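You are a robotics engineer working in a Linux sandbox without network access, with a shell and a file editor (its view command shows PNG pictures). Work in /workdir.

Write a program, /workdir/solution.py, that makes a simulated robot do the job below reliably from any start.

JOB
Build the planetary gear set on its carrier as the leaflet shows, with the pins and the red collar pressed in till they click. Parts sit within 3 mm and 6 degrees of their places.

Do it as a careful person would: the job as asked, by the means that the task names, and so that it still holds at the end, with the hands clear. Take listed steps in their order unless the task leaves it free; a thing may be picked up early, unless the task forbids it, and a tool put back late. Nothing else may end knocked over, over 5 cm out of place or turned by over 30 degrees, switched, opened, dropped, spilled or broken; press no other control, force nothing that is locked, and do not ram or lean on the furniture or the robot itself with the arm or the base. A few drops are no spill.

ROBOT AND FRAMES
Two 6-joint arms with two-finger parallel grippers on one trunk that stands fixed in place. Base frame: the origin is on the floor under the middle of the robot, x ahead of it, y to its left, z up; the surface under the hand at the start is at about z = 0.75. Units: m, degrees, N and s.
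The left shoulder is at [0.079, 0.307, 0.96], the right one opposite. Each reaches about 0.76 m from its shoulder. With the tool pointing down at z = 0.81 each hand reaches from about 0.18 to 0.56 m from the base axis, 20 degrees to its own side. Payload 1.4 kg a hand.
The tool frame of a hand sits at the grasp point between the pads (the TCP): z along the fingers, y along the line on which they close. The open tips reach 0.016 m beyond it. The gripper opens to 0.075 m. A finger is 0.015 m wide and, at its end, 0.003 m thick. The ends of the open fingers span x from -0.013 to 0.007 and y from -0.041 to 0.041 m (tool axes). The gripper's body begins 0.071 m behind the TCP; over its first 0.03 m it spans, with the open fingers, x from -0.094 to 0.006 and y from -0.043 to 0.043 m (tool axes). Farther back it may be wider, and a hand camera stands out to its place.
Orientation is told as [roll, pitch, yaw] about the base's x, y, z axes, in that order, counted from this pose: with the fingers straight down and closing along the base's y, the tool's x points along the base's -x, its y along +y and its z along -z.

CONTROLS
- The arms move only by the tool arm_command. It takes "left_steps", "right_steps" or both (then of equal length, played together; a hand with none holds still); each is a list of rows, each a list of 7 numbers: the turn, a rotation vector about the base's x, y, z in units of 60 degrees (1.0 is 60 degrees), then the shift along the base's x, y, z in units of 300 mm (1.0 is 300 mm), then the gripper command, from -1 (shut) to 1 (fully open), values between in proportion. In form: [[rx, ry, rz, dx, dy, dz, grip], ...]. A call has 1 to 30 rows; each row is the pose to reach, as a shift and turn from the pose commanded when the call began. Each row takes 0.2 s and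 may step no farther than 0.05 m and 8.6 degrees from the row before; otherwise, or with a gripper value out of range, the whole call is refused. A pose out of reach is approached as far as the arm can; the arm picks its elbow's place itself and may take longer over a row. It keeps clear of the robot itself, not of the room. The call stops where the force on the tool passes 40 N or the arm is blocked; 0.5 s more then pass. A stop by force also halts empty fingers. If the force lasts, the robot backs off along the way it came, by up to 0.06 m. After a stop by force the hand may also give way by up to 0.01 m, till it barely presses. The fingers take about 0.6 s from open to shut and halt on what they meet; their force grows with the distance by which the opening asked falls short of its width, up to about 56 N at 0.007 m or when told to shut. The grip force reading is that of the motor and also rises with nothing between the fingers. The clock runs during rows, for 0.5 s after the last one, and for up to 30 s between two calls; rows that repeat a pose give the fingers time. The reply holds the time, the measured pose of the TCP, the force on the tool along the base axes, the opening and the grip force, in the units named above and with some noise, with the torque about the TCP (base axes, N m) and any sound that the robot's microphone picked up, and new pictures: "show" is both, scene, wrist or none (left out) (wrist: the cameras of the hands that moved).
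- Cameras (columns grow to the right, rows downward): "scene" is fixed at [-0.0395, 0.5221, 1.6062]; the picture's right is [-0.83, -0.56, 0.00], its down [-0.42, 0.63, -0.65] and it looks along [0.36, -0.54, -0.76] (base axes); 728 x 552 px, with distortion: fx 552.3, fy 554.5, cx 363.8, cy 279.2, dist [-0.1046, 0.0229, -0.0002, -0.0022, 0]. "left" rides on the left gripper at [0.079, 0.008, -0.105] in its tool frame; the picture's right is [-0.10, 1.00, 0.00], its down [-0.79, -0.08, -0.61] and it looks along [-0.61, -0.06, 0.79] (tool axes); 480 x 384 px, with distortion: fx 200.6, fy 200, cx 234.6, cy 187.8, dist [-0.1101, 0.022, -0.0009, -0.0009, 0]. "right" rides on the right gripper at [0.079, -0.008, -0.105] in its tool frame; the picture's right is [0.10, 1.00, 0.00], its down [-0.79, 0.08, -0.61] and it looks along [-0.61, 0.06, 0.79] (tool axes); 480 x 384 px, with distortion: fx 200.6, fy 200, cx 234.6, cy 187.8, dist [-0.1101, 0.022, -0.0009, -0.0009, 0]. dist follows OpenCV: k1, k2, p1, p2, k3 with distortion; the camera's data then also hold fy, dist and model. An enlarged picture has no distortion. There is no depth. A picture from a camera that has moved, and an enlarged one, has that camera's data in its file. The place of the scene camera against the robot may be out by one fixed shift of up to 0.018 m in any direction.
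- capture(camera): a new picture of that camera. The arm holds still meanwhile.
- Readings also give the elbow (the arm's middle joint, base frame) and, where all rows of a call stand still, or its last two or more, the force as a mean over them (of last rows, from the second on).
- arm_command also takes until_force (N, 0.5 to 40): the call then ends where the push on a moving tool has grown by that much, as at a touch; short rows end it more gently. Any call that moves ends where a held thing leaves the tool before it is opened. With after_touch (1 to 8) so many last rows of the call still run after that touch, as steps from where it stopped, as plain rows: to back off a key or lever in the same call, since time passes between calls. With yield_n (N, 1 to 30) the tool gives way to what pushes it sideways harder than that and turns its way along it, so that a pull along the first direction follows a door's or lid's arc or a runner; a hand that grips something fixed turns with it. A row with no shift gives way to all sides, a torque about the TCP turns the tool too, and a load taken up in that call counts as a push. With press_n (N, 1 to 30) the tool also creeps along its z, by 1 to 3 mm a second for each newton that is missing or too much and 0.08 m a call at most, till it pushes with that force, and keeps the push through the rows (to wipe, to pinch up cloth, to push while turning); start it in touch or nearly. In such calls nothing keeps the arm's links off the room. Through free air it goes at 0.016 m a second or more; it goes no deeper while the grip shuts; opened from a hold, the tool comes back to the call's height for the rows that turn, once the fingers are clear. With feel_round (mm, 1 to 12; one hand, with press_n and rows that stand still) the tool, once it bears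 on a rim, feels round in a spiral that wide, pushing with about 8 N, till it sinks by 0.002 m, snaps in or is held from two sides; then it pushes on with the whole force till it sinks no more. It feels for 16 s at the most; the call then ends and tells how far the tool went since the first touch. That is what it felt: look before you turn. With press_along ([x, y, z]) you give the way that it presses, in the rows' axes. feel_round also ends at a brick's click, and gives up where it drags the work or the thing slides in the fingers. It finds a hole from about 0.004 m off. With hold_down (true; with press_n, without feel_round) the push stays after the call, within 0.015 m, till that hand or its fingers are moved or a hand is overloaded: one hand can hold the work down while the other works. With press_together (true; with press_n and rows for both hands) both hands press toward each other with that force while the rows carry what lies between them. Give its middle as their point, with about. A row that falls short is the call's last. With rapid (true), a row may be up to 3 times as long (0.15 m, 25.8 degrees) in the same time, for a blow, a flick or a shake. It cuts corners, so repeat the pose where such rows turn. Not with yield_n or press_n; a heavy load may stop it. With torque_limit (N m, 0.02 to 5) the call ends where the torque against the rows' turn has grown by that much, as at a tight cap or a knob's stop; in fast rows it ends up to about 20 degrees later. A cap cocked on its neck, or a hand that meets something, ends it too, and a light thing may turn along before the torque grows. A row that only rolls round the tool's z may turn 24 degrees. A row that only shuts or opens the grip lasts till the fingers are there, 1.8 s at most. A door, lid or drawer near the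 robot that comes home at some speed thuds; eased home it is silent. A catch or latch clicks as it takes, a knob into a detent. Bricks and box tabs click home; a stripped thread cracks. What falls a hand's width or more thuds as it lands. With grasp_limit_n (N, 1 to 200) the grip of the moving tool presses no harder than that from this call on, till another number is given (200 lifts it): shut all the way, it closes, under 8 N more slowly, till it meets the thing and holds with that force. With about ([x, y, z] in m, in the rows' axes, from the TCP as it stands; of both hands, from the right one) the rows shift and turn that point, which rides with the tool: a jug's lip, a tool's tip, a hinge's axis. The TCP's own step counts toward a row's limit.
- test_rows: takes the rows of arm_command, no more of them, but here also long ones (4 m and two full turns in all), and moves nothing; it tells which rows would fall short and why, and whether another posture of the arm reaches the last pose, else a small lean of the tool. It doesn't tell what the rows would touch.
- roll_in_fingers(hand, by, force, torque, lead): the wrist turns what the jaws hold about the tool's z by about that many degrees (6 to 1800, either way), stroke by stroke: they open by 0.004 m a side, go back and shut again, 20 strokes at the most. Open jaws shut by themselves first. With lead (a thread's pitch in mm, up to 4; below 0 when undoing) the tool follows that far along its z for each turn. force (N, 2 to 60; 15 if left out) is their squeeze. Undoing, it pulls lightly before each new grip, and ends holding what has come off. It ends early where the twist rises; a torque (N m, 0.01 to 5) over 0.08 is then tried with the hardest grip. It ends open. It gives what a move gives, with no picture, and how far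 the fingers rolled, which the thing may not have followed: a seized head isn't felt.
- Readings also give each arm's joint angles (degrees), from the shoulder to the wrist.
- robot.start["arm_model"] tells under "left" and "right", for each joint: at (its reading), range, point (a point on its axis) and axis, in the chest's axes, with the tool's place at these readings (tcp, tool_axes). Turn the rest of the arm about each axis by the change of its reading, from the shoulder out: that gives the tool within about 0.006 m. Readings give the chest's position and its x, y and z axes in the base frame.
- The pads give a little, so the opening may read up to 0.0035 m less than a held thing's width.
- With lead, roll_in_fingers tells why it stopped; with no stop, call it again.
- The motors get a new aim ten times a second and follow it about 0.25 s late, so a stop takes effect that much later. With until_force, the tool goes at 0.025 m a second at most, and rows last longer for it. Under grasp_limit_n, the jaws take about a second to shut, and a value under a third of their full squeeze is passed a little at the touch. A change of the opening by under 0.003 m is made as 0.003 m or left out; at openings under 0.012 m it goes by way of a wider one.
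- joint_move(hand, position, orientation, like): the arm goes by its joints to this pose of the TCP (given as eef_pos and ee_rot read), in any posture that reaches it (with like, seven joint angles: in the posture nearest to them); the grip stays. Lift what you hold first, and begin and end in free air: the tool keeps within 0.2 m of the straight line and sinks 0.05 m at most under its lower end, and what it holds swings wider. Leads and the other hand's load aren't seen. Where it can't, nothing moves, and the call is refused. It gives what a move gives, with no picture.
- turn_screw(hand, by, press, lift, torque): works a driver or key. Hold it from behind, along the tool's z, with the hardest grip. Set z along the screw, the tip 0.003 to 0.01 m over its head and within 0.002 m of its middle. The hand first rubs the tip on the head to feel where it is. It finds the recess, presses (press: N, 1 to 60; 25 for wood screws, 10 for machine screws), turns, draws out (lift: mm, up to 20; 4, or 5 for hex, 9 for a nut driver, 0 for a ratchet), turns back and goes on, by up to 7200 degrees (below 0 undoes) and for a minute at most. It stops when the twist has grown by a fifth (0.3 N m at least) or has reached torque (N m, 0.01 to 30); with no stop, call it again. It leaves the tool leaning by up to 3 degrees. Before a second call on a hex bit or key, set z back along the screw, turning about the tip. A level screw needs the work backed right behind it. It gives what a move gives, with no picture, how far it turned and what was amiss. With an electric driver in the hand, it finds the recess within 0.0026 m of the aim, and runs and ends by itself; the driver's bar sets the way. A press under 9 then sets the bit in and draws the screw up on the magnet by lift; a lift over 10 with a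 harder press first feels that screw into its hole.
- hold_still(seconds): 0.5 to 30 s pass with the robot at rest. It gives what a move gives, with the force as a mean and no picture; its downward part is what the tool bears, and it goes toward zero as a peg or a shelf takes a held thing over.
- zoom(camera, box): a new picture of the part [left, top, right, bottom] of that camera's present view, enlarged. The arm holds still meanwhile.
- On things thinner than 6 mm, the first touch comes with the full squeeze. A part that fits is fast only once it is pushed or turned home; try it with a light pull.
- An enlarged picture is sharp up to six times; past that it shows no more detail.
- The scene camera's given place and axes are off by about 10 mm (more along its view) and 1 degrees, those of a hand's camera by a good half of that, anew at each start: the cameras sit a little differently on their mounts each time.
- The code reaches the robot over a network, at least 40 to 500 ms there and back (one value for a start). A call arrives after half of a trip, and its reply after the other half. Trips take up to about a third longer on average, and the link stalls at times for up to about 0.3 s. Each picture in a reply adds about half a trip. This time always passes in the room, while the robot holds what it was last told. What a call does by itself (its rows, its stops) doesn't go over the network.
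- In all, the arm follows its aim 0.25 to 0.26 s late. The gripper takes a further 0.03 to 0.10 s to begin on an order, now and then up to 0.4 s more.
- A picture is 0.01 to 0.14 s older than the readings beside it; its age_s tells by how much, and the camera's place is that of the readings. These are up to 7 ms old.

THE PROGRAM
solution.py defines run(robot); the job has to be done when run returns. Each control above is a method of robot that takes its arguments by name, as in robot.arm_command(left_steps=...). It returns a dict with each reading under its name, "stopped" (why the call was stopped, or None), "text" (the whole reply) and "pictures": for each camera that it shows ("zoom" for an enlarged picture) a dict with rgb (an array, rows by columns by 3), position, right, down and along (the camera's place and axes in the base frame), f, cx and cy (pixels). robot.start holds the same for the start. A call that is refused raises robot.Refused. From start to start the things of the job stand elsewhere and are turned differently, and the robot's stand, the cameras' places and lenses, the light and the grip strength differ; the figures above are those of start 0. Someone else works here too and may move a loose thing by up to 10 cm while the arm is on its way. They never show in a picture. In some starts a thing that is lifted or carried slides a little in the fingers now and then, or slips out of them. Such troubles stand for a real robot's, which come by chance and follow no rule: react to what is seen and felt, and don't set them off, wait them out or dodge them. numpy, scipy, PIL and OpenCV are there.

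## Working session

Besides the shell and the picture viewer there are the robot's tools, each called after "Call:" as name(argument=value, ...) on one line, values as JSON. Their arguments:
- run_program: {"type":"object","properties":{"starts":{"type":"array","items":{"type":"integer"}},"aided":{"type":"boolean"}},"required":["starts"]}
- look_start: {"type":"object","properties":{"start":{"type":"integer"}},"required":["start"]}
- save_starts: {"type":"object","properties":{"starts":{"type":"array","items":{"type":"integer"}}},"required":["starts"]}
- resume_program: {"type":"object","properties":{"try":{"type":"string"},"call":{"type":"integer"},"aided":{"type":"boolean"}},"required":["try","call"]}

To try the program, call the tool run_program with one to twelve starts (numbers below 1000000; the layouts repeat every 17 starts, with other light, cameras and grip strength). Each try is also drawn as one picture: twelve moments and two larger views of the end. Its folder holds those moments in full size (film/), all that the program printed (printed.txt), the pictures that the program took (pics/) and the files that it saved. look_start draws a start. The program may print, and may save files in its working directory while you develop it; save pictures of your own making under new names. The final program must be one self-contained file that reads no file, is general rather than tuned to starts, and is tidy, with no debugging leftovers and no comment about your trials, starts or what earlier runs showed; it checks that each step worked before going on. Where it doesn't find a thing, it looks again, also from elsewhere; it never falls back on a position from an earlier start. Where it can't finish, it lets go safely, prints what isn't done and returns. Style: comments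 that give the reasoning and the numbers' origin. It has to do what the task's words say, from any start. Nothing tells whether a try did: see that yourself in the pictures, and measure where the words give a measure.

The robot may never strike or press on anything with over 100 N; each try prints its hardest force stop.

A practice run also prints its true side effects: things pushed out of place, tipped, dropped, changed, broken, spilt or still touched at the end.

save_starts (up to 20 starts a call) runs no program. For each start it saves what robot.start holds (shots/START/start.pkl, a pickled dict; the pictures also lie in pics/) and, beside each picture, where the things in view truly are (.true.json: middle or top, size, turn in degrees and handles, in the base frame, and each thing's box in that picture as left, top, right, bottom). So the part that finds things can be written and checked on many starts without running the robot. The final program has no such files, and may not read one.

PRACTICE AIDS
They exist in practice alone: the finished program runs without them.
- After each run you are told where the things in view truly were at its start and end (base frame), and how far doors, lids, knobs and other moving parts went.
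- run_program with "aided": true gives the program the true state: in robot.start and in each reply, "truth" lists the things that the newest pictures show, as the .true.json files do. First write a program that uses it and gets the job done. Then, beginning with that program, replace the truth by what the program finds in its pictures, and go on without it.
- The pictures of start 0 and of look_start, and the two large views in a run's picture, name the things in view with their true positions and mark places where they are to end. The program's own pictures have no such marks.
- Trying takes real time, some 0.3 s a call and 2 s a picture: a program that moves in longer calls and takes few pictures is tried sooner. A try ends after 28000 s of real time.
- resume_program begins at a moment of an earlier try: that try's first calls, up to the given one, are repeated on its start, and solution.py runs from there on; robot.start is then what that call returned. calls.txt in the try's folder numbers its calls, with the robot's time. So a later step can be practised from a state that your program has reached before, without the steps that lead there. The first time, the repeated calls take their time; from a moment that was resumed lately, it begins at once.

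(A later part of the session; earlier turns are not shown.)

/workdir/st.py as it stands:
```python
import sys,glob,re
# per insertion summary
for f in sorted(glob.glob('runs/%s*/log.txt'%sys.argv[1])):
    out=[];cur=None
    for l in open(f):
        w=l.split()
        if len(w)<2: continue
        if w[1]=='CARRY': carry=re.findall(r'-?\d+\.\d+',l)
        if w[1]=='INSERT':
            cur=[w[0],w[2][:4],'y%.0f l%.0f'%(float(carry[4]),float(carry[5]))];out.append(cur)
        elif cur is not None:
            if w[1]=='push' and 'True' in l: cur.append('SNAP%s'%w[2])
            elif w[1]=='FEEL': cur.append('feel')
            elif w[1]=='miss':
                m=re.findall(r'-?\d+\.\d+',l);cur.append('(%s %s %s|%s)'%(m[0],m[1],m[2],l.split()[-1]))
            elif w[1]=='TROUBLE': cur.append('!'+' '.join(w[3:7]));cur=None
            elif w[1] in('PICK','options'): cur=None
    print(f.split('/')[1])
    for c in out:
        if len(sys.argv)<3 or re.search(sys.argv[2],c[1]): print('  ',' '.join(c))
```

View /workdir/runs/037_start11/film.png

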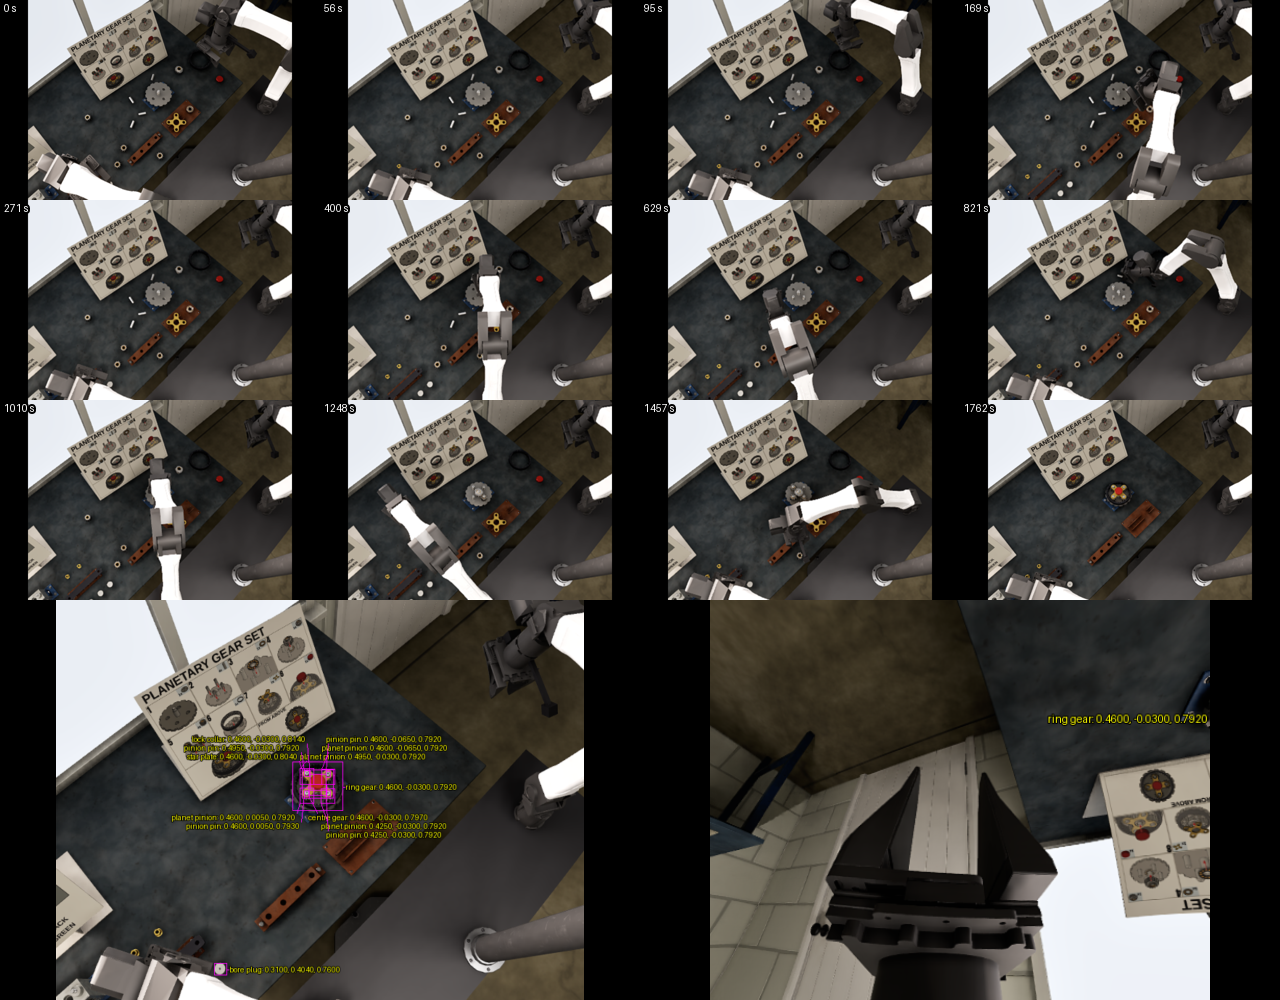

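Call:
run_program(starts=[35,36,37,38,40,42,44,47,48,50], aided=true)

```text
start 35: the program ran to its end; ended at 2086 s after 952 calls; force stops 0; side effects: none; picture: runs/038_start35/film.png
truly, at the start (base frame, m): needle thrust bearing middle [0.305, -0.088, 0.764], turned -90.0 degrees; centre gear middle [0.261, -0.297, 0.761], turned -122.0 degrees; planet pinion middle [0.415, 0.178, 0.76], turned -129.0 degrees; planet pinion middle [0.263, 0.158, 0.76], turned 96.0 degrees; planet pinion middle [0.563, -0.144, 0.76], turned 84.0 degrees; planet pinion middle [0.444, 0.292, 0.76], turned 93.0 degrees; ring gear middle [0.425, -0.255, 0.76], turned -23.0 degrees; star plate middle [0.305, 0.006, 0.764], turned -45.0 degrees; pinion pin middle [0.465, 0.18, 0.756], turned 104.0 degrees; pinion pin middle [0.53, 0.213, 0.756], turned -56.0 degrees; pinion pin middle [0.495, 0.362, 0.756], turned 61.0 degrees; pinion pin middle [0.441, 0.227, 0.756], turned 174.0 degrees; lock collar middle [0.302, -0.227, 0.756], turned 151.0 degrees; bore plug middle [0.31, 0.456, 0.76], turned -90.0 degrees; bore plug middle [0.31, 0.404, 0.76], turned -90.0 degrees; bore plug middle [0.31, 0.508, 0.76], turned -90.0 degrees
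truly, at the end (base frame, m): needle thrust bearing middle [0.46, -0.03, 0.784], turned -133.0 degrees; centre gear middle [0.46, -0.03, 0.797], turned -22.0 degrees; planet pinion middle [0.46, 0.005, 0.792], turned 179.0 degrees; planet pinion middle [0.495, -0.03, 0.792], turned -62.0 degrees; planet pinion middle [0.46, -0.065, 0.792], turned 176.0 degrees; planet pinion middle [0.425, -0.03, 0.792], turned 87.0 degrees; ring gear middle [0.46, -0.03, 0.792], turned -10.0 degrees; star plate middle [0.46, -0.03, 0.804], turned -90.0 degrees; pinion pin middle [0.425, -0.03, 0.792], turned 79.0 degrees; pinion pin middle [0.46, -0.065, 0.792], turned -32.0 degrees; pinion pin middle [0.495, -0.03, 0.792], turned 107.0 degrees; pinion pin middle [0.46, 0.005, 0.792], turned 94.0 degrees; lock collar middle [0.46, -0.03, 0.814], turned 144.0 degrees; bore plug middle [0.31, 0.404, 0.76], turned -90.0 degrees; bore plug middle [0.31, 0.456, 0.76], turned -90.0 degrees; bore plug middle [0.31, 0.508, 0.76], turned -90.0 degrees
The gear set is built.

start 36: the program ran to its end; ended at 1842 s after 932 calls; force stops 0; side effects: none; picture: runs/038_start36/film.png
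truly, at the start (base frame, m): needle thrust bearing middle [0.305, -0.138, 0.764], turned -90.0 degrees; centre gear middle [0.273, -0.297, 0.761], turned 166.0 degrees; planet pinion middle [0.261, 0.188, 0.76], turned -136.0 degrees; planet pinion middle [0.442, 0.167, 0.76], turned -75.0 degrees; planet pinion middle [0.526, 0.183, 0.76], turned -105.0 degrees; planet pinion middle [0.514, 0.064, 0.76], turned -178.0 degrees; ring gear middle [0.443, -0.306, 0.76], turned -23.0 degrees; star plate middle [0.305, -0.044, 0.764], turned -45.0 degrees; pinion pin middle [0.403, 0.028, 0.756], turned -136.0 degrees; pinion pin middle [0.394, -0.137, 0.756], turned 13.0 degrees; pinion pin middle [0.396, 0.077, 0.756], turned -47.0 degrees; pinion pin middle [0.466, 0.062, 0.756], turned 90.0 degrees; lock collar middle [0.298, -0.401, 0.756], turned -169.0 degrees; planet carrier middle [0.46, -0.08, 0.786], turned -90.0 degrees; bore plug middle [0.31, 0.354, 0.76], turned -90.0 degrees; leaflet middle [0.681, -0.167, 0.883], turned -91.0 degrees
truly, at the end (base frame, m): needle thrust bearing middle [0.46, -0.08, 0.784], turned -121.0 degrees; centre gear middle [0.46, -0.08, 0.797], turned -108.0 degrees; planet pinion middle [0.495, -0.08, 0.792], turned 174.0 degrees; planet pinion middle [0.46, -0.045, 0.792], turned -154.0 degrees; planet pinion middle [0.425, -0.08, 0.792], turned -95.0 degrees; planet pinion middle [0.46, -0.115, 0.792], turned -127.0 degrees; ring gear middle [0.459, -0.08, 0.792], turned 17.0 degrees; star plate middle [0.46, -0.08, 0.804], turned -89.0 degrees; pinion pin middle [0.459, -0.045, 0.792], turned 51.0 degrees; pinion pin middle [0.495, -0.08, 0.792], turned -50.0 degrees; pinion pin middle [0.46, -0.115, 0.792], turned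 -76.0 degrees; pinion pin middle [0.425, -0.08, 0.792], turned -122.0 degrees; lock collar middle [0.46, -0.08, 0.814], turned -73.0 degrees; bore plug middle [0.31, 0.406, 0.76], turned -90.0 degrees; bore plug middle [0.31, 0.458, 0.76], turned -90.0 degrees; bore plug middle [0.31, 0.354, 0.76], turned -90.0 degrees
The gear set is built.

start 37: the program ran to its end; ended at 1958 s after 1180 calls; force stops 0; side effects: none; picture: runs/038_start37/film.png
truly, at the start (base frame, m): needle thrust bearing middle [0.455, -0.038, 0.764], turned -90.0 degrees; centre gear middle [0.482, -0.24, 0.761], turned 109.0 degrees; planet pinion middle [0.482, -0.145, 0.76], turned -86.0 degrees; planet pinion middle [0.564, 0.153, 0.76], turned -134.0 degrees; planet pinion middle [0.592, 0.412, 0.76], turned 5.0 degrees; planet pinion middle [0.762, 0.317, 0.76], turned 169.0 degrees; ring gear middle [0.639, -0.212, 0.76], turned -6.0 degrees; star plate middle [0.455, 0.056, 0.764], turned -45.0 degrees; pinion pin middle [0.4, 0.218, 0.756], turned -161.0 degrees; pinion pin middle [0.588, 0.29, 0.756], turned 32.0 degrees; pinion pin middle [0.54, -0.123, 0.756], turned -137.0 degrees; pinion pin middle [0.471, 0.394, 0.756], turned 89.0 degrees; lock collar middle [0.506, -0.311, 0.756], turned 117.0 degrees; planet carrier middle [0.61, 0.02, 0.786], turned -90.0 degrees; bore plug middle [0.46, 0.454, 0.76], turned -90.0 degrees
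truly, at the end (base frame, m): needle thrust bearing middle [0.61, 0.02, 0.784], turned -156.0 degrees; centre gear middle [0.611, 0.02, 0.797], turned 133.0 degrees; planet pinion middle [0.61, -0.016, 0.792], turned -90.0 degrees; planet pinion middle [0.576, 0.02, 0.792], turned -117.0 degrees; planet pinion middle [0.611, 0.054, 0.792], turned -56.0 degrees; planet pinion middle [0.645, 0.019, 0.792], turned -179.0 degrees; ring gear middle [0.61, 0.019, 0.792], turned -9.0 degrees; star plate middle [0.611, 0.019, 0.804], turned -90.0 degrees; pinion pin middle [0.611, 0.055, 0.792], turned -67.0 degrees; pinion pin middle [0.645, 0.02, 0.792], turned -120.0 degrees; pinion pin middle [0.61, -0.016, 0.792], turned 130.0 degrees; pinion pin middle [0.576, 0.02, 0.792], turned 102.0 degrees; lock collar middle [0.61, 0.02, 0.814], turned -143.0 degrees; bore plug middle [0.46, 0.454, 0.76], turned -90.0 degrees; bore plug middle [0.46, 0.506, 0.76], turned -90.0 degrees; bore plug middle [0.46, 0.558, 0.76], turned -90.0 degrees
The gear set is built.

start 38: the program ran to its end; ended at 1907 s after 935 calls; force stops 0; side effects: none; picture: runs/038_start38/film.png
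truly, at the start (base frame, m): needle thrust bearing middle [0.345, 0.012, 0.764], turned -89.0 degrees; centre gear middle [0.348, -0.1, 0.761], turned 60.0 degrees; planet pinion middle [0.667, 0.331, 0.76], turned 4.0 degrees; planet pinion middle [0.497, 0.392, 0.76], turned -19.0 degrees; planet pinion middle [0.515, 0.179, 0.76], turned -156.0 degrees; planet pinion middle [0.506, 0.242, 0.76], turned 31.0 degrees; ring gear middle [0.482, -0.155, 0.76], turned 2.0 degrees; star plate middle [0.355, 0.106, 0.764], turned -45.0 degrees; pinion pin middle [0.546, 0.327, 0.756], turned -6.0 degrees; pinion pin middle [0.441, 0.196, 0.756], turned 169.0 degrees; pinion pin middle [0.315, 0.24, 0.756], turned 144.0 degrees; pinion pin middle [0.503, 0.45, 0.756], turned 104.0 degrees; lock collar middle [0.37, -0.207, 0.756], turned -96.0 degrees; bore plug middle [0.36, 0.504, 0.76], turned -90.0 degrees; bore plug middle [0.36, 0.556, 0.76], turned -90.0 degrees; bore plug middle [0.36, 0.608, 0.76], turned -90.0 degrees
truly, at the end (base frame, m): needle thrust bearing middle [0.51, 0.07, 0.784], turned -138.0 degrees; centre gear middle [0.51, 0.07, 0.797], turned 90.0 degrees; planet pinion middle [0.51, 0.034, 0.792], turned -94.0 degrees; planet pinion middle [0.475, 0.07, 0.792], turned -31.0 degrees; planet pinion middle [0.545, 0.07, 0.792], turned -152.0 degrees; planet pinion middle [0.51, 0.105, 0.792], turned -59.0 degrees; ring gear middle [0.51, 0.07, 0.792], turned -10.0 degrees; star plate middle [0.511, 0.07, 0.804], turned -90.0 degrees; pinion pin middle [0.545, 0.07, 0.792], turned -108.0 degrees; pinion pin middle [0.475, 0.07, 0.792], turned 85.0 degrees; pinion pin middle [0.51, 0.105, 0.792], turned 80.0 degrees; pinion pin middle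 [0.51, 0.035, 0.792], turned 69.0 degrees; lock collar middle [0.51, 0.07, 0.814], turned -56.0 degrees; bore plug middle [0.36, 0.504, 0.76], turned -90.0 degrees; bore plug middle [0.36, 0.556, 0.76], turned -90.0 degrees; bore plug middle [0.36, 0.608, 0.76], turned -90.0 degrees
The gear set is built.

start 40: the program ran to its end; ended at 1865 s after 1042 calls; force stops 0; side effects: none; picture: runs/038_start40/film.png
truly, at the start (base frame, m): needle thrust bearing middle [0.345, -0.041, 0.764], turned -85.0 degrees; centre gear middle [0.32, -0.289, 0.761], turned -180.0 degrees; planet pinion middle [0.324, 0.39, 0.76], turned 81.0 degrees; planet pinion middle [0.48, 0.175, 0.76], turned 30.0 degrees; planet pinion middle [0.301, 0.293, 0.76], turned -120.0 degrees; planet pinion middle [0.478, 0.329, 0.76], turned -138.0 degrees; ring gear middle [0.458, -0.213, 0.76], turned -76.0 degrees; star plate middle [0.355, 0.056, 0.764], turned -45.0 degrees; pinion pin middle [0.637, 0.305, 0.756], turned 80.0 degrees; pinion pin middle [0.586, 0.337, 0.756], turned 52.0 degrees; pinion pin middle [0.541, 0.195, 0.756], turned -37.0 degrees; pinion pin middle [0.554, -0.094, 0.756], turned 75.0 degrees; lock collar middle [0.317, -0.154, 0.756], turned -90.0 degrees; planet carrier middle [0.51, 0.02, 0.786], turned -90.0 degrees; bore plug middle [0.36, 0.454, 0.76], turned -90.0 degrees; bore plug middle [0.36, 0.506, 0.76], turned -90.0 degrees
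truly, at the end (base frame, m): needle thrust bearing middle [0.51, 0.02, 0.784], turned -116.0 degrees; centre gear middle [0.51, 0.02, 0.797], turned -108.0 degrees; planet pinion middle [0.51, 0.055, 0.792], turned -36.0 degrees; planet pinion middle [0.545, 0.02, 0.792], turned 52.0 degrees; planet pinion middle [0.51, -0.015, 0.792], turned -96.0 degrees; planet pinion middle [0.475, 0.02, 0.792], turned -126.0 degrees; ring gear middle [0.51, 0.02, 0.792], turned -56.0 degrees; star plate middle [0.511, 0.02, 0.804], turned -90.0 degrees; pinion pin middle [0.545, 0.02, 0.792], turned 177.0 degrees; pinion pin middle [0.51, 0.055, 0.792], turned 97.0 degrees; pinion pin middle [0.475, 0.02, 0.792], turned -163.0 degrees; pinion pin middle [0.51, -0.015, 0.792], turned 12.0 degrees; lock collar middle [0.51, 0.02, 0.814], turned -54.0 degrees; bore plug middle [0.36, 0.454, 0.76], turned -90.0 degrees; bore plug middle [0.36, 0.506, 0.76], turned -90.0 degrees; bore plug middle [0.36, 0.558, 0.76], turned -90.0 degrees
The gear set is built.

start 42: the program ran to its end; ended at 1883 s after 1001 calls; force stops 0; side effects: none; picture: runs/038_start42/film.png
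truly, at the start (base frame, m): needle thrust bearing middle [0.355, -0.088, 0.764], turned -90.0 degrees; centre gear middle [0.324, -0.208, 0.761], turned 134.0 degrees; planet pinion middle [0.526, -0.162, 0.76], turned 96.0 degrees; planet pinion middle [0.564, 0.301, 0.76], turned 146.0 degrees; planet pinion middle [0.484, 0.182, 0.76], turned 86.0 degrees; planet pinion middle [0.49, 0.259, 0.76], turned 127.0 degrees; ring gear middle [0.488, -0.28, 0.76], turned -148.0 degrees; star plate middle [0.355, 0.006, 0.764], turned -45.0 degrees; pinion pin middle [0.598, 0.114, 0.756], turned -122.0 degrees; pinion pin middle [0.407, 0.133, 0.756], turned -94.0 degrees; pinion pin middle [0.449, -0.144, 0.756], turned -1.0 degrees; pinion pin middle [0.609, -0.08, 0.756], turned 112.0 degrees; lock collar middle [0.307, -0.348, 0.756], turned 174.0 degrees; bore plug middle [0.36, 0.456, 0.76], turned -90.0 degrees; bore plug middle [0.36, 0.404, 0.76], turned -90.0 degrees; bore plug middle [0.36, 0.508, 0.76], turned -90.0 degrees
truly, at the end (base frame, m): needle thrust bearing middle [0.51, -0.03, 0.784], turned -137.0 degrees; centre gear middle [0.51, -0.03, 0.797], turned -178.0 degrees; planet pinion middle [0.475, -0.031, 0.792], turned 120.0 degrees; planet pinion middle [0.51, 0.004, 0.792], turned 61.0 degrees; planet pinion middle [0.545, -0.03, 0.792], turned 89.0 degrees; planet pinion middle [0.511, -0.065, 0.792], turned 29.0 degrees; ring gear middle [0.51, -0.031, 0.792], turned -107.0 degrees; star plate middle [0.51, -0.031, 0.804], turned 1.0 degrees; pinion pin middle [0.511, -0.065, 0.792], turned -176.0 degrees; pinion pin middle [0.51, 0.005, 0.792], turned -25.0 degrees; pinion pin middle [0.475, -0.031, 0.792], turned 145.0 degrees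; pinion pin middle [0.545, -0.03, 0.792], turned 117.0 degrees; lock collar middle [0.51, -0.03, 0.814], turned -112.0 degrees; bore plug middle [0.36, 0.404, 0.76], turned -90.0 degrees; bore plug middle [0.36, 0.456, 0.76], turned -90.0 degrees; bore plug middle [0.36, 0.508, 0.76], turned -90.0 degrees
The gear set is built.

start 44: the program ran to its end; ended at 1763 s after 1007 calls; force stops 0; side effects: none; picture: runs/038_start44/film.png
truly, at the start (base frame, m): needle thrust bearing middle [0.305, -0.088, 0.764], turned -90.0 degrees; centre gear middle [0.262, -0.231, 0.761], turned 138.0 degrees; planet pinion middle [0.526, 0.227, 0.76], turned 90.0 degrees; planet pinion middle [0.432, 0.199, 0.76], turned -92.0 degrees; planet pinion middle [0.451, -0.172, 0.76], turned -66.0 degrees; planet pinion middle [0.492, 0.308, 0.76], turned -169.0 degrees; ring gear middle [0.371, -0.284, 0.76], turned -93.0 degrees; star plate middle [0.305, 0.006, 0.764], turned -45.0 degrees; pinion pin middle [0.436, 0.333, 0.756], turned -138.0 degrees; pinion pin middle [0.25, 0.117, 0.756], turned 10.0 degrees; pinion pin middle [0.369, 0.188, 0.756], turned 77.0 degrees; pinion pin middle [0.271, 0.201, 0.756], turned -172.0 degrees; lock collar middle [0.278, -0.151, 0.756], turned 125.0 degrees; bore plug middle [0.31, 0.456, 0.76], turned -90.0 degrees; bore plug middle [0.31, 0.404, 0.76], turned -90.0 degrees; bore plug middle [0.31, 0.508, 0.76], turned -90.0 degrees
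truly, at the end (base frame, m): needle thrust bearing middle [0.46, -0.029, 0.784], turned -132.0 degrees; centre gear middle [0.46, -0.03, 0.797], turned 139.0 degrees; planet pinion middle [0.46, 0.005, 0.792], turned -6.0 degrees; planet pinion middle [0.495, -0.029, 0.792], turned -126.0 degrees; planet pinion middle [0.46, -0.065, 0.792], turned -2.0 degrees; planet pinion middle [0.425, -0.03, 0.792], turned 176.0 degrees; ring gear middle [0.461, -0.03, 0.792], turned -19.0 degrees; star plate middle [0.46, -0.03, 0.804], turned 1.0 degrees; pinion pin middle [0.46, -0.065, 0.792], turned 31.0 degrees; pinion pin middle [0.46, 0.005, 0.792], turned -3.0 degrees; pinion pin middle [0.425, -0.03, 0.792], turned 66.0 degrees; pinion pin middle [0.495, -0.03, 0.792], turned -111.0 degrees; lock collar middle [0.46, -0.03, 0.814], turned 167.0 degrees; bore plug middle [0.31, 0.456, 0.76], turned -90.0 degrees; bore plug middle [0.31, 0.404, 0.76], turned -90.0 degrees; bore plug middle [0.31, 0.508, 0.76], turned -90.0 degrees
The gear set is built.

start 47: the program ran to its end; ended at 1594 s after 922 calls; force stops 0; side effects: none; picture: runs/038_start47/film.png
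truly, at the start (base frame, m): needle thrust bearing middle [0.304, -0.048, 0.764], turned -86.0 degrees; centre gear middle [0.289, -0.23, 0.761], turned -78.0 degrees; planet pinion middle [0.386, 0.365, 0.76], turned 65.0 degrees; planet pinion middle [0.259, 0.327, 0.76], turned -87.0 degrees; planet pinion middle [0.45, 0.165, 0.76], turned 80.0 degrees; planet pinion middle [0.265, 0.264, 0.76], turned 178.0 degrees; ring gear middle [0.485, -0.223, 0.76], turned -159.0 degrees; star plate middle [0.305, 0.056, 0.764], turned -45.0 degrees; pinion pin middle [0.247, 0.165, 0.756], turned -65.0 degrees; pinion pin middle [0.525, 0.223, 0.756], turned -95.0 degrees; pinion pin middle [0.473, 0.309, 0.756], turned 45.0 degrees; pinion pin middle [0.548, 0.183, 0.756], turned 176.0 degrees; lock collar middle [0.52, -0.089, 0.756], turned 104.0 degrees; planet carrier middle [0.46, 0.02, 0.786], turned -90.0 degrees; bore plug middle [0.31, 0.454, 0.76], turned -90.0 degrees; bore plug middle [0.31, 0.506, 0.76], turned -90.0 degrees
truly, at the end (base frame, m): needle thrust bearing middle [0.459, 0.02, 0.784], turned -130.0 degrees; centre gear middle [0.46, 0.02, 0.797], turned -43.0 degrees; planet pinion middle [0.495, 0.019, 0.792], turned 56.0 degrees; planet pinion middle [0.46, 0.054, 0.792], turned -121.0 degrees; planet pinion middle [0.425, 0.02, 0.792], turned 86.0 degrees; planet pinion middle [0.46, -0.016, 0.792], turned 24.0 degrees; ring gear middle [0.459, 0.019, 0.792], turned -154.0 degrees; star plate middle [0.46, 0.019, 0.804], turned 0.0 degrees; pinion pin middle [0.46, -0.016, 0.792], turned 174.0 degrees; pinion pin middle [0.425, 0.02, 0.792], turned 164.0 degrees; pinion pin middle [0.46, 0.055, 0.792], turned 96.0 degrees; pinion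 pin middle [0.495, 0.02, 0.792], turned 74.0 degrees; lock collar middle [0.46, 0.02, 0.814], turned 114.0 degrees; bore plug middle [0.31, 0.454, 0.76], turned -90.0 degrees; bore plug middle [0.31, 0.506, 0.76], turned -90.0 degrees; bore plug middle [0.31, 0.558, 0.76], turned -90.0 degrees
The gear set is built.

start 48: the program ran to its end; ended at 1796 s after 1056 calls; force stops 0; side effects: none; picture: runs/038_start48/film.png
truly, at the start (base frame, m): needle thrust bearing middle [0.242, -0.089, 0.763], turned -89.0 degrees; centre gear middle [0.29, -0.175, 0.761], turned 52.0 degrees; planet pinion middle [0.456, 0.26, 0.76], turned -123.0 degrees; planet pinion middle [0.35, 0.212, 0.76], turned 154.0 degrees; planet pinion middle [0.385, 0.098, 0.76], turned -3.0 degrees; planet pinion middle [0.198, 0.141, 0.76], turned 6.0 degrees; ring gear middle [0.322, -0.326, 0.76], turned 123.0 degrees; star plate middle [0.255, 0.006, 0.764], turned -45.0 degrees; pinion pin middle [0.255, 0.101, 0.76], turned 90.0 degrees; pinion pin middle [0.498, 0.192, 0.756], turned -74.0 degrees; pinion pin middle [0.463, 0.129, 0.756], turned 79.0 degrees; pinion pin middle [0.255, 0.299, 0.756], turned -133.0 degrees; lock collar middle [0.408, -0.192, 0.756], turned -116.0 degrees; planet carrier middle [0.41, -0.03, 0.786], turned -90.0 degrees; leaflet middle [0.639, -0.042, 0.883], turned -87.0 degrees; bore plug middle [0.26, 0.404, 0.76], turned -90.0 degrees
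truly, at the end (base frame, m): needle thrust bearing middle [0.41, -0.03, 0.784], turned -133.0 degrees; centre gear middle [0.41, -0.03, 0.797], turned 66.0 degrees; planet pinion middle [0.41, 0.005, 0.792], turned 154.0 degrees; planet pinion middle [0.409, -0.065, 0.792], turned 90.0 degrees; planet pinion middle [0.375, -0.03, 0.792], turned -59.0 degrees; planet pinion middle [0.444, -0.03, 0.792], turned -149.0 degrees; ring gear middle [0.409, -0.03, 0.792], turned -171.0 degrees; star plate middle [0.41, -0.03, 0.804], turned -90.0 degrees; pinion pin middle [0.41, 0.005, 0.792], turned -35.0 degrees; pinion pin middle [0.375, -0.03, 0.792], turned -58.0 degrees; pinion pin middle [0.445, -0.03, 0.792], turned 74.0 degrees; pinion pin middle [0.41, -0.065, 0.792], turned -16.0 degrees; lock collar middle [0.41, -0.03, 0.814], turned -96.0 degrees; bore plug middle [0.26, 0.404, 0.76], turned -90.0 degrees; bore plug middle [0.26, 0.456, 0.76], turned -90.0 degrees; retaining bar middle [0.335, 0.485, 0.764], turned -90.0 degrees
The gear set is built.

start 50: the program ran to its end; ended at 1793 s after 1013 calls; force stops 0; side effects: none; picture: runs/038_start50/film.png
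truly, at the start (base frame, m): needle thrust bearing middle [0.315, -0.151, 0.761], turned -89.0 degrees; centre gear middle [0.259, -0.322, 0.761], turned 3.0 degrees; planet pinion middle [0.388, -0.209, 0.76], turned 119.0 degrees; planet pinion middle [0.566, 0.262, 0.76], turned 137.0 degrees; planet pinion middle [0.495, 0.102, 0.76], turned 46.0 degrees; planet pinion middle [0.361, 0.293, 0.76], turned 111.0 degrees; ring gear middle [0.402, -0.366, 0.76], turned 147.0 degrees; star plate middle [0.305, -0.044, 0.764], turned -45.0 degrees; pinion pin middle [0.412, 0.078, 0.756], turned -65.0 degrees; pinion pin middle [0.395, 0.156, 0.756], turned 170.0 degrees; pinion pin middle [0.669, 0.055, 0.756], turned -2.0 degrees; pinion pin middle [0.552, 0.147, 0.756], turned 104.0 degrees; lock collar middle [0.244, -0.39, 0.756], turned 139.0 degrees; bore plug middle [0.31, 0.406, 0.76], turned -90.0 degrees; bore plug middle [0.31, 0.458, 0.76], turned -90.0 degrees; bore plug middle [0.31, 0.354, 0.76], turned -90.0 degrees
truly, at the end (base frame, m): needle thrust bearing middle [0.46, -0.08, 0.784], turned -137.0 degrees; centre gear middle [0.46, -0.08, 0.797], turned -48.0 degrees; planet pinion middle [0.425, -0.08, 0.792], turned 122.0 degrees; planet pinion middle [0.46, -0.115, 0.792], turned 61.0 degrees; planet pinion middle [0.46, -0.045, 0.792], turned -25.0 degrees; planet pinion middle [0.495, -0.08, 0.792], turned 93.0 degrees; ring gear middle [0.46, -0.08, 0.792], turned -180.0 degrees; star plate middle [0.46, -0.08, 0.804], turned -89.0 degrees; pinion pin middle [0.495, -0.08, 0.792], turned -135.0 degrees; pinion pin middle [0.46, -0.045, 0.792], turned 32.0 degrees; pinion pin middle [0.46, -0.115, 0.792], turned -82.0 degrees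; pinion pin middle [0.425, -0.08, 0.792], turned 77.0 degrees; lock collar middle [0.46, -0.08, 0.814], turned -165.0 degrees; bore plug middle [0.31, 0.406, 0.76], turned -90.0 degrees; bore plug middle [0.31, 0.458, 0.76], turned -90.0 degrees; bore plug middle [0.31, 0.354, 0.76], turned -90.0 degrees
The gear set is built.
```

```bash
cd /workdir && for r in runs/038*; do echo $r; grep -h -E 'TROUBLE|STOPPED|FOUND' $r/log.txt | grep -v 'it sank' | cut -c1-160; done; python3 st.py 038 | awk '/^038/{r=$1} /feel|pin .*[^0-9]\(/ && !/SNAP/ {print r, $0}' | grep -E 'feel| pin ' | cut -c1-170; python3 st.py 038 coll | grep -v '^038' | cut -c1-100
```

```text
runs/038_start35
 385 TROUBLE the pin does not show between the fingers
 388 TROUBLE the pin is not where it was
 391 FOUND pin [532.7 403.4 754.8] pinion pin [535.0 399.0 756.0] yaw -29.0 tilt 90
runs/038_start36
runs/038_start37
 209 TROUBLE the pin is not where it was
 213 FOUND pin [668.4 294.1 754.5] pinion pin [661.0 302.0 756.0] yaw -58.0 tilt 90
runs/038_start38
runs/038_start40
 159 STOPPED  6 (left hand): the held thing left the tool
 159 TROUBLE the pin slipped out of the fingers
 163 FOUND pin [541.8 146.2 753.9] pinion pin [541.0 149.0 756.0] yaw 85.0 tilt 90
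runs/038_start42
 656 TROUBLE the pinion is not where it was
 659 FOUND pinion [452.2 -196.6 760.4] planet pinion [451.0 -196.0 760.0] yaw 97.0 tilt 0
runs/038_start44
 373 TROUBLE the left hand met something on its way
runs/038_start47
runs/038_start48
runs/038_start50
 535 TROUBLE the fingers missed the bearing
 567 TROUBLE the fingers took hold of something fixed
 570 TROUBLE the bearing is not where it was
 573 FOUND bearing [318.9 -263.7 758.4] needle thrust bearing [319.0 -266.0 752.0] yaw -96.0 tilt 0
 878 TROUBLE the ring gear is not where it was
 881 FOUND ring gear [460.8 -374.8 759.8] ring gear [465.0 -372.0 760.0] yaw 148.0 tilt 0
038_start36    512 bear y53 l25 (0.7 -0.3 25.7|1) feel (-0.7 -0.7 0.9|1)
038_start37    505 pin y-23 l45 (3.6 -2.9 8.8|1)
038_start37    527 pin y-8 l45 (2.0 -2.2 9.4|1)
038_start37    549 pin y-10 l45 (6.4 -2.1 8.3|1)
038_start37    654 bear y-38 l41 (0.9 1.0 26.0|2) feel (1.1 1.3 26.0|3)
038_start37    867 pini y32 l40 (1.3 0.7 27.1|1) feel (-1.9 -1.6 5.6|1)
038_start37    1110 star y-46 l40 (1.3 -0.3 5.7|1) feel (0.4 -0.4 -0.2|1)
038_start38    509 bear y37 l25 (-2.5 -1.4 17.4|0) feel (-1.9 -1.0 2.3|0)
038_start38    865 star y-46 l25 (-0.3 0.6 4.2|1) feel (0.9 -0.6 -0.6|1)
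038_start40    580 bear y52 l25 (0.1 0.7 25.3|0) feel (-0.1 -0.1 1.9|1)
038_start40    856 pini y86 l41 (1.8 1.2 27.3|1) feel (0.1 1.7 0.3|2)
038_start40    903 ring y30 l30 (1.8 0.5 13.3|1) feel (7.1 4.5 -1.7|0)
038_start40    972 star y-46 l25 (0.5 0.5 5.6|1) feel (0.7 0.4 -0.6|0)
038_start42    838 pini y-92 l40 (0.7 0.3 26.7|1) feel (-0.1 1.1 1.1|1)
038_start44    513 pin y23 l25 (2.6 1.2 9.3|1)
038_start44    575 bear y38 l25 (-1.0 -0.6 26.2|1) feel (-1.9 -1.3 1.8|1)
038_start44    772 pini y87 l20 (1.4 0.8 31.0|0) feel (2.3 1.5 30.8|3)
038_start44    896 ring y58 l20 (1.3 0.4 13.5|2) feel (0.6 0.9 -0.4|0)
038_start47    607 pini y-3 l20 (-2.0 -0.2 26.6|0) feel (-1.3 -0.8 1.4|2)
038_start48    632 bear y38 l25 (-0.5 -0.2 25.2|0) feel (-0.9 -1.1 0.6|0)
038_start50    595 bear y52 l25 (-0.8 -1.5 25.4|1) feel (-1.7 -1.4 1.2|0)
038_start50    944 star y45 l25 (0.5 -0.1 5.2|0) feel (0.6 0.4 -1.0|0)
   927 coll y37 l20 SNAP20 (-0.8 -0.7 0.4|0)
   907 coll y22 l20 SNAP20 (-0.7 -0.3 0.4|0)
   1157 coll y22 l40 SNAP8 (-0.3 -0.2 -0.4|0)
   910 coll y-23 l30 SNAP20 (0.2 -0.2 -0.6|0)
   1016 coll y-24 l25 SNAP23 (-0.2 0.1 -0.2|0)
   975 coll y37 l20 SNAP23 (-0.5 -0.4 0.1|0)
   986 coll y-37 l25 SNAP8 (-1.3 0.9 0.5|0)
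   900 coll y37 l25 SNAP8 (0.1 -0.2 -0.4|0)
   1031 coll y38 l20 SNAP20 (-0.2 -0.3 -0.1|0)
   988 coll y22 l5 SNAP20 (-0.5 -0.4 0.5|2)
```

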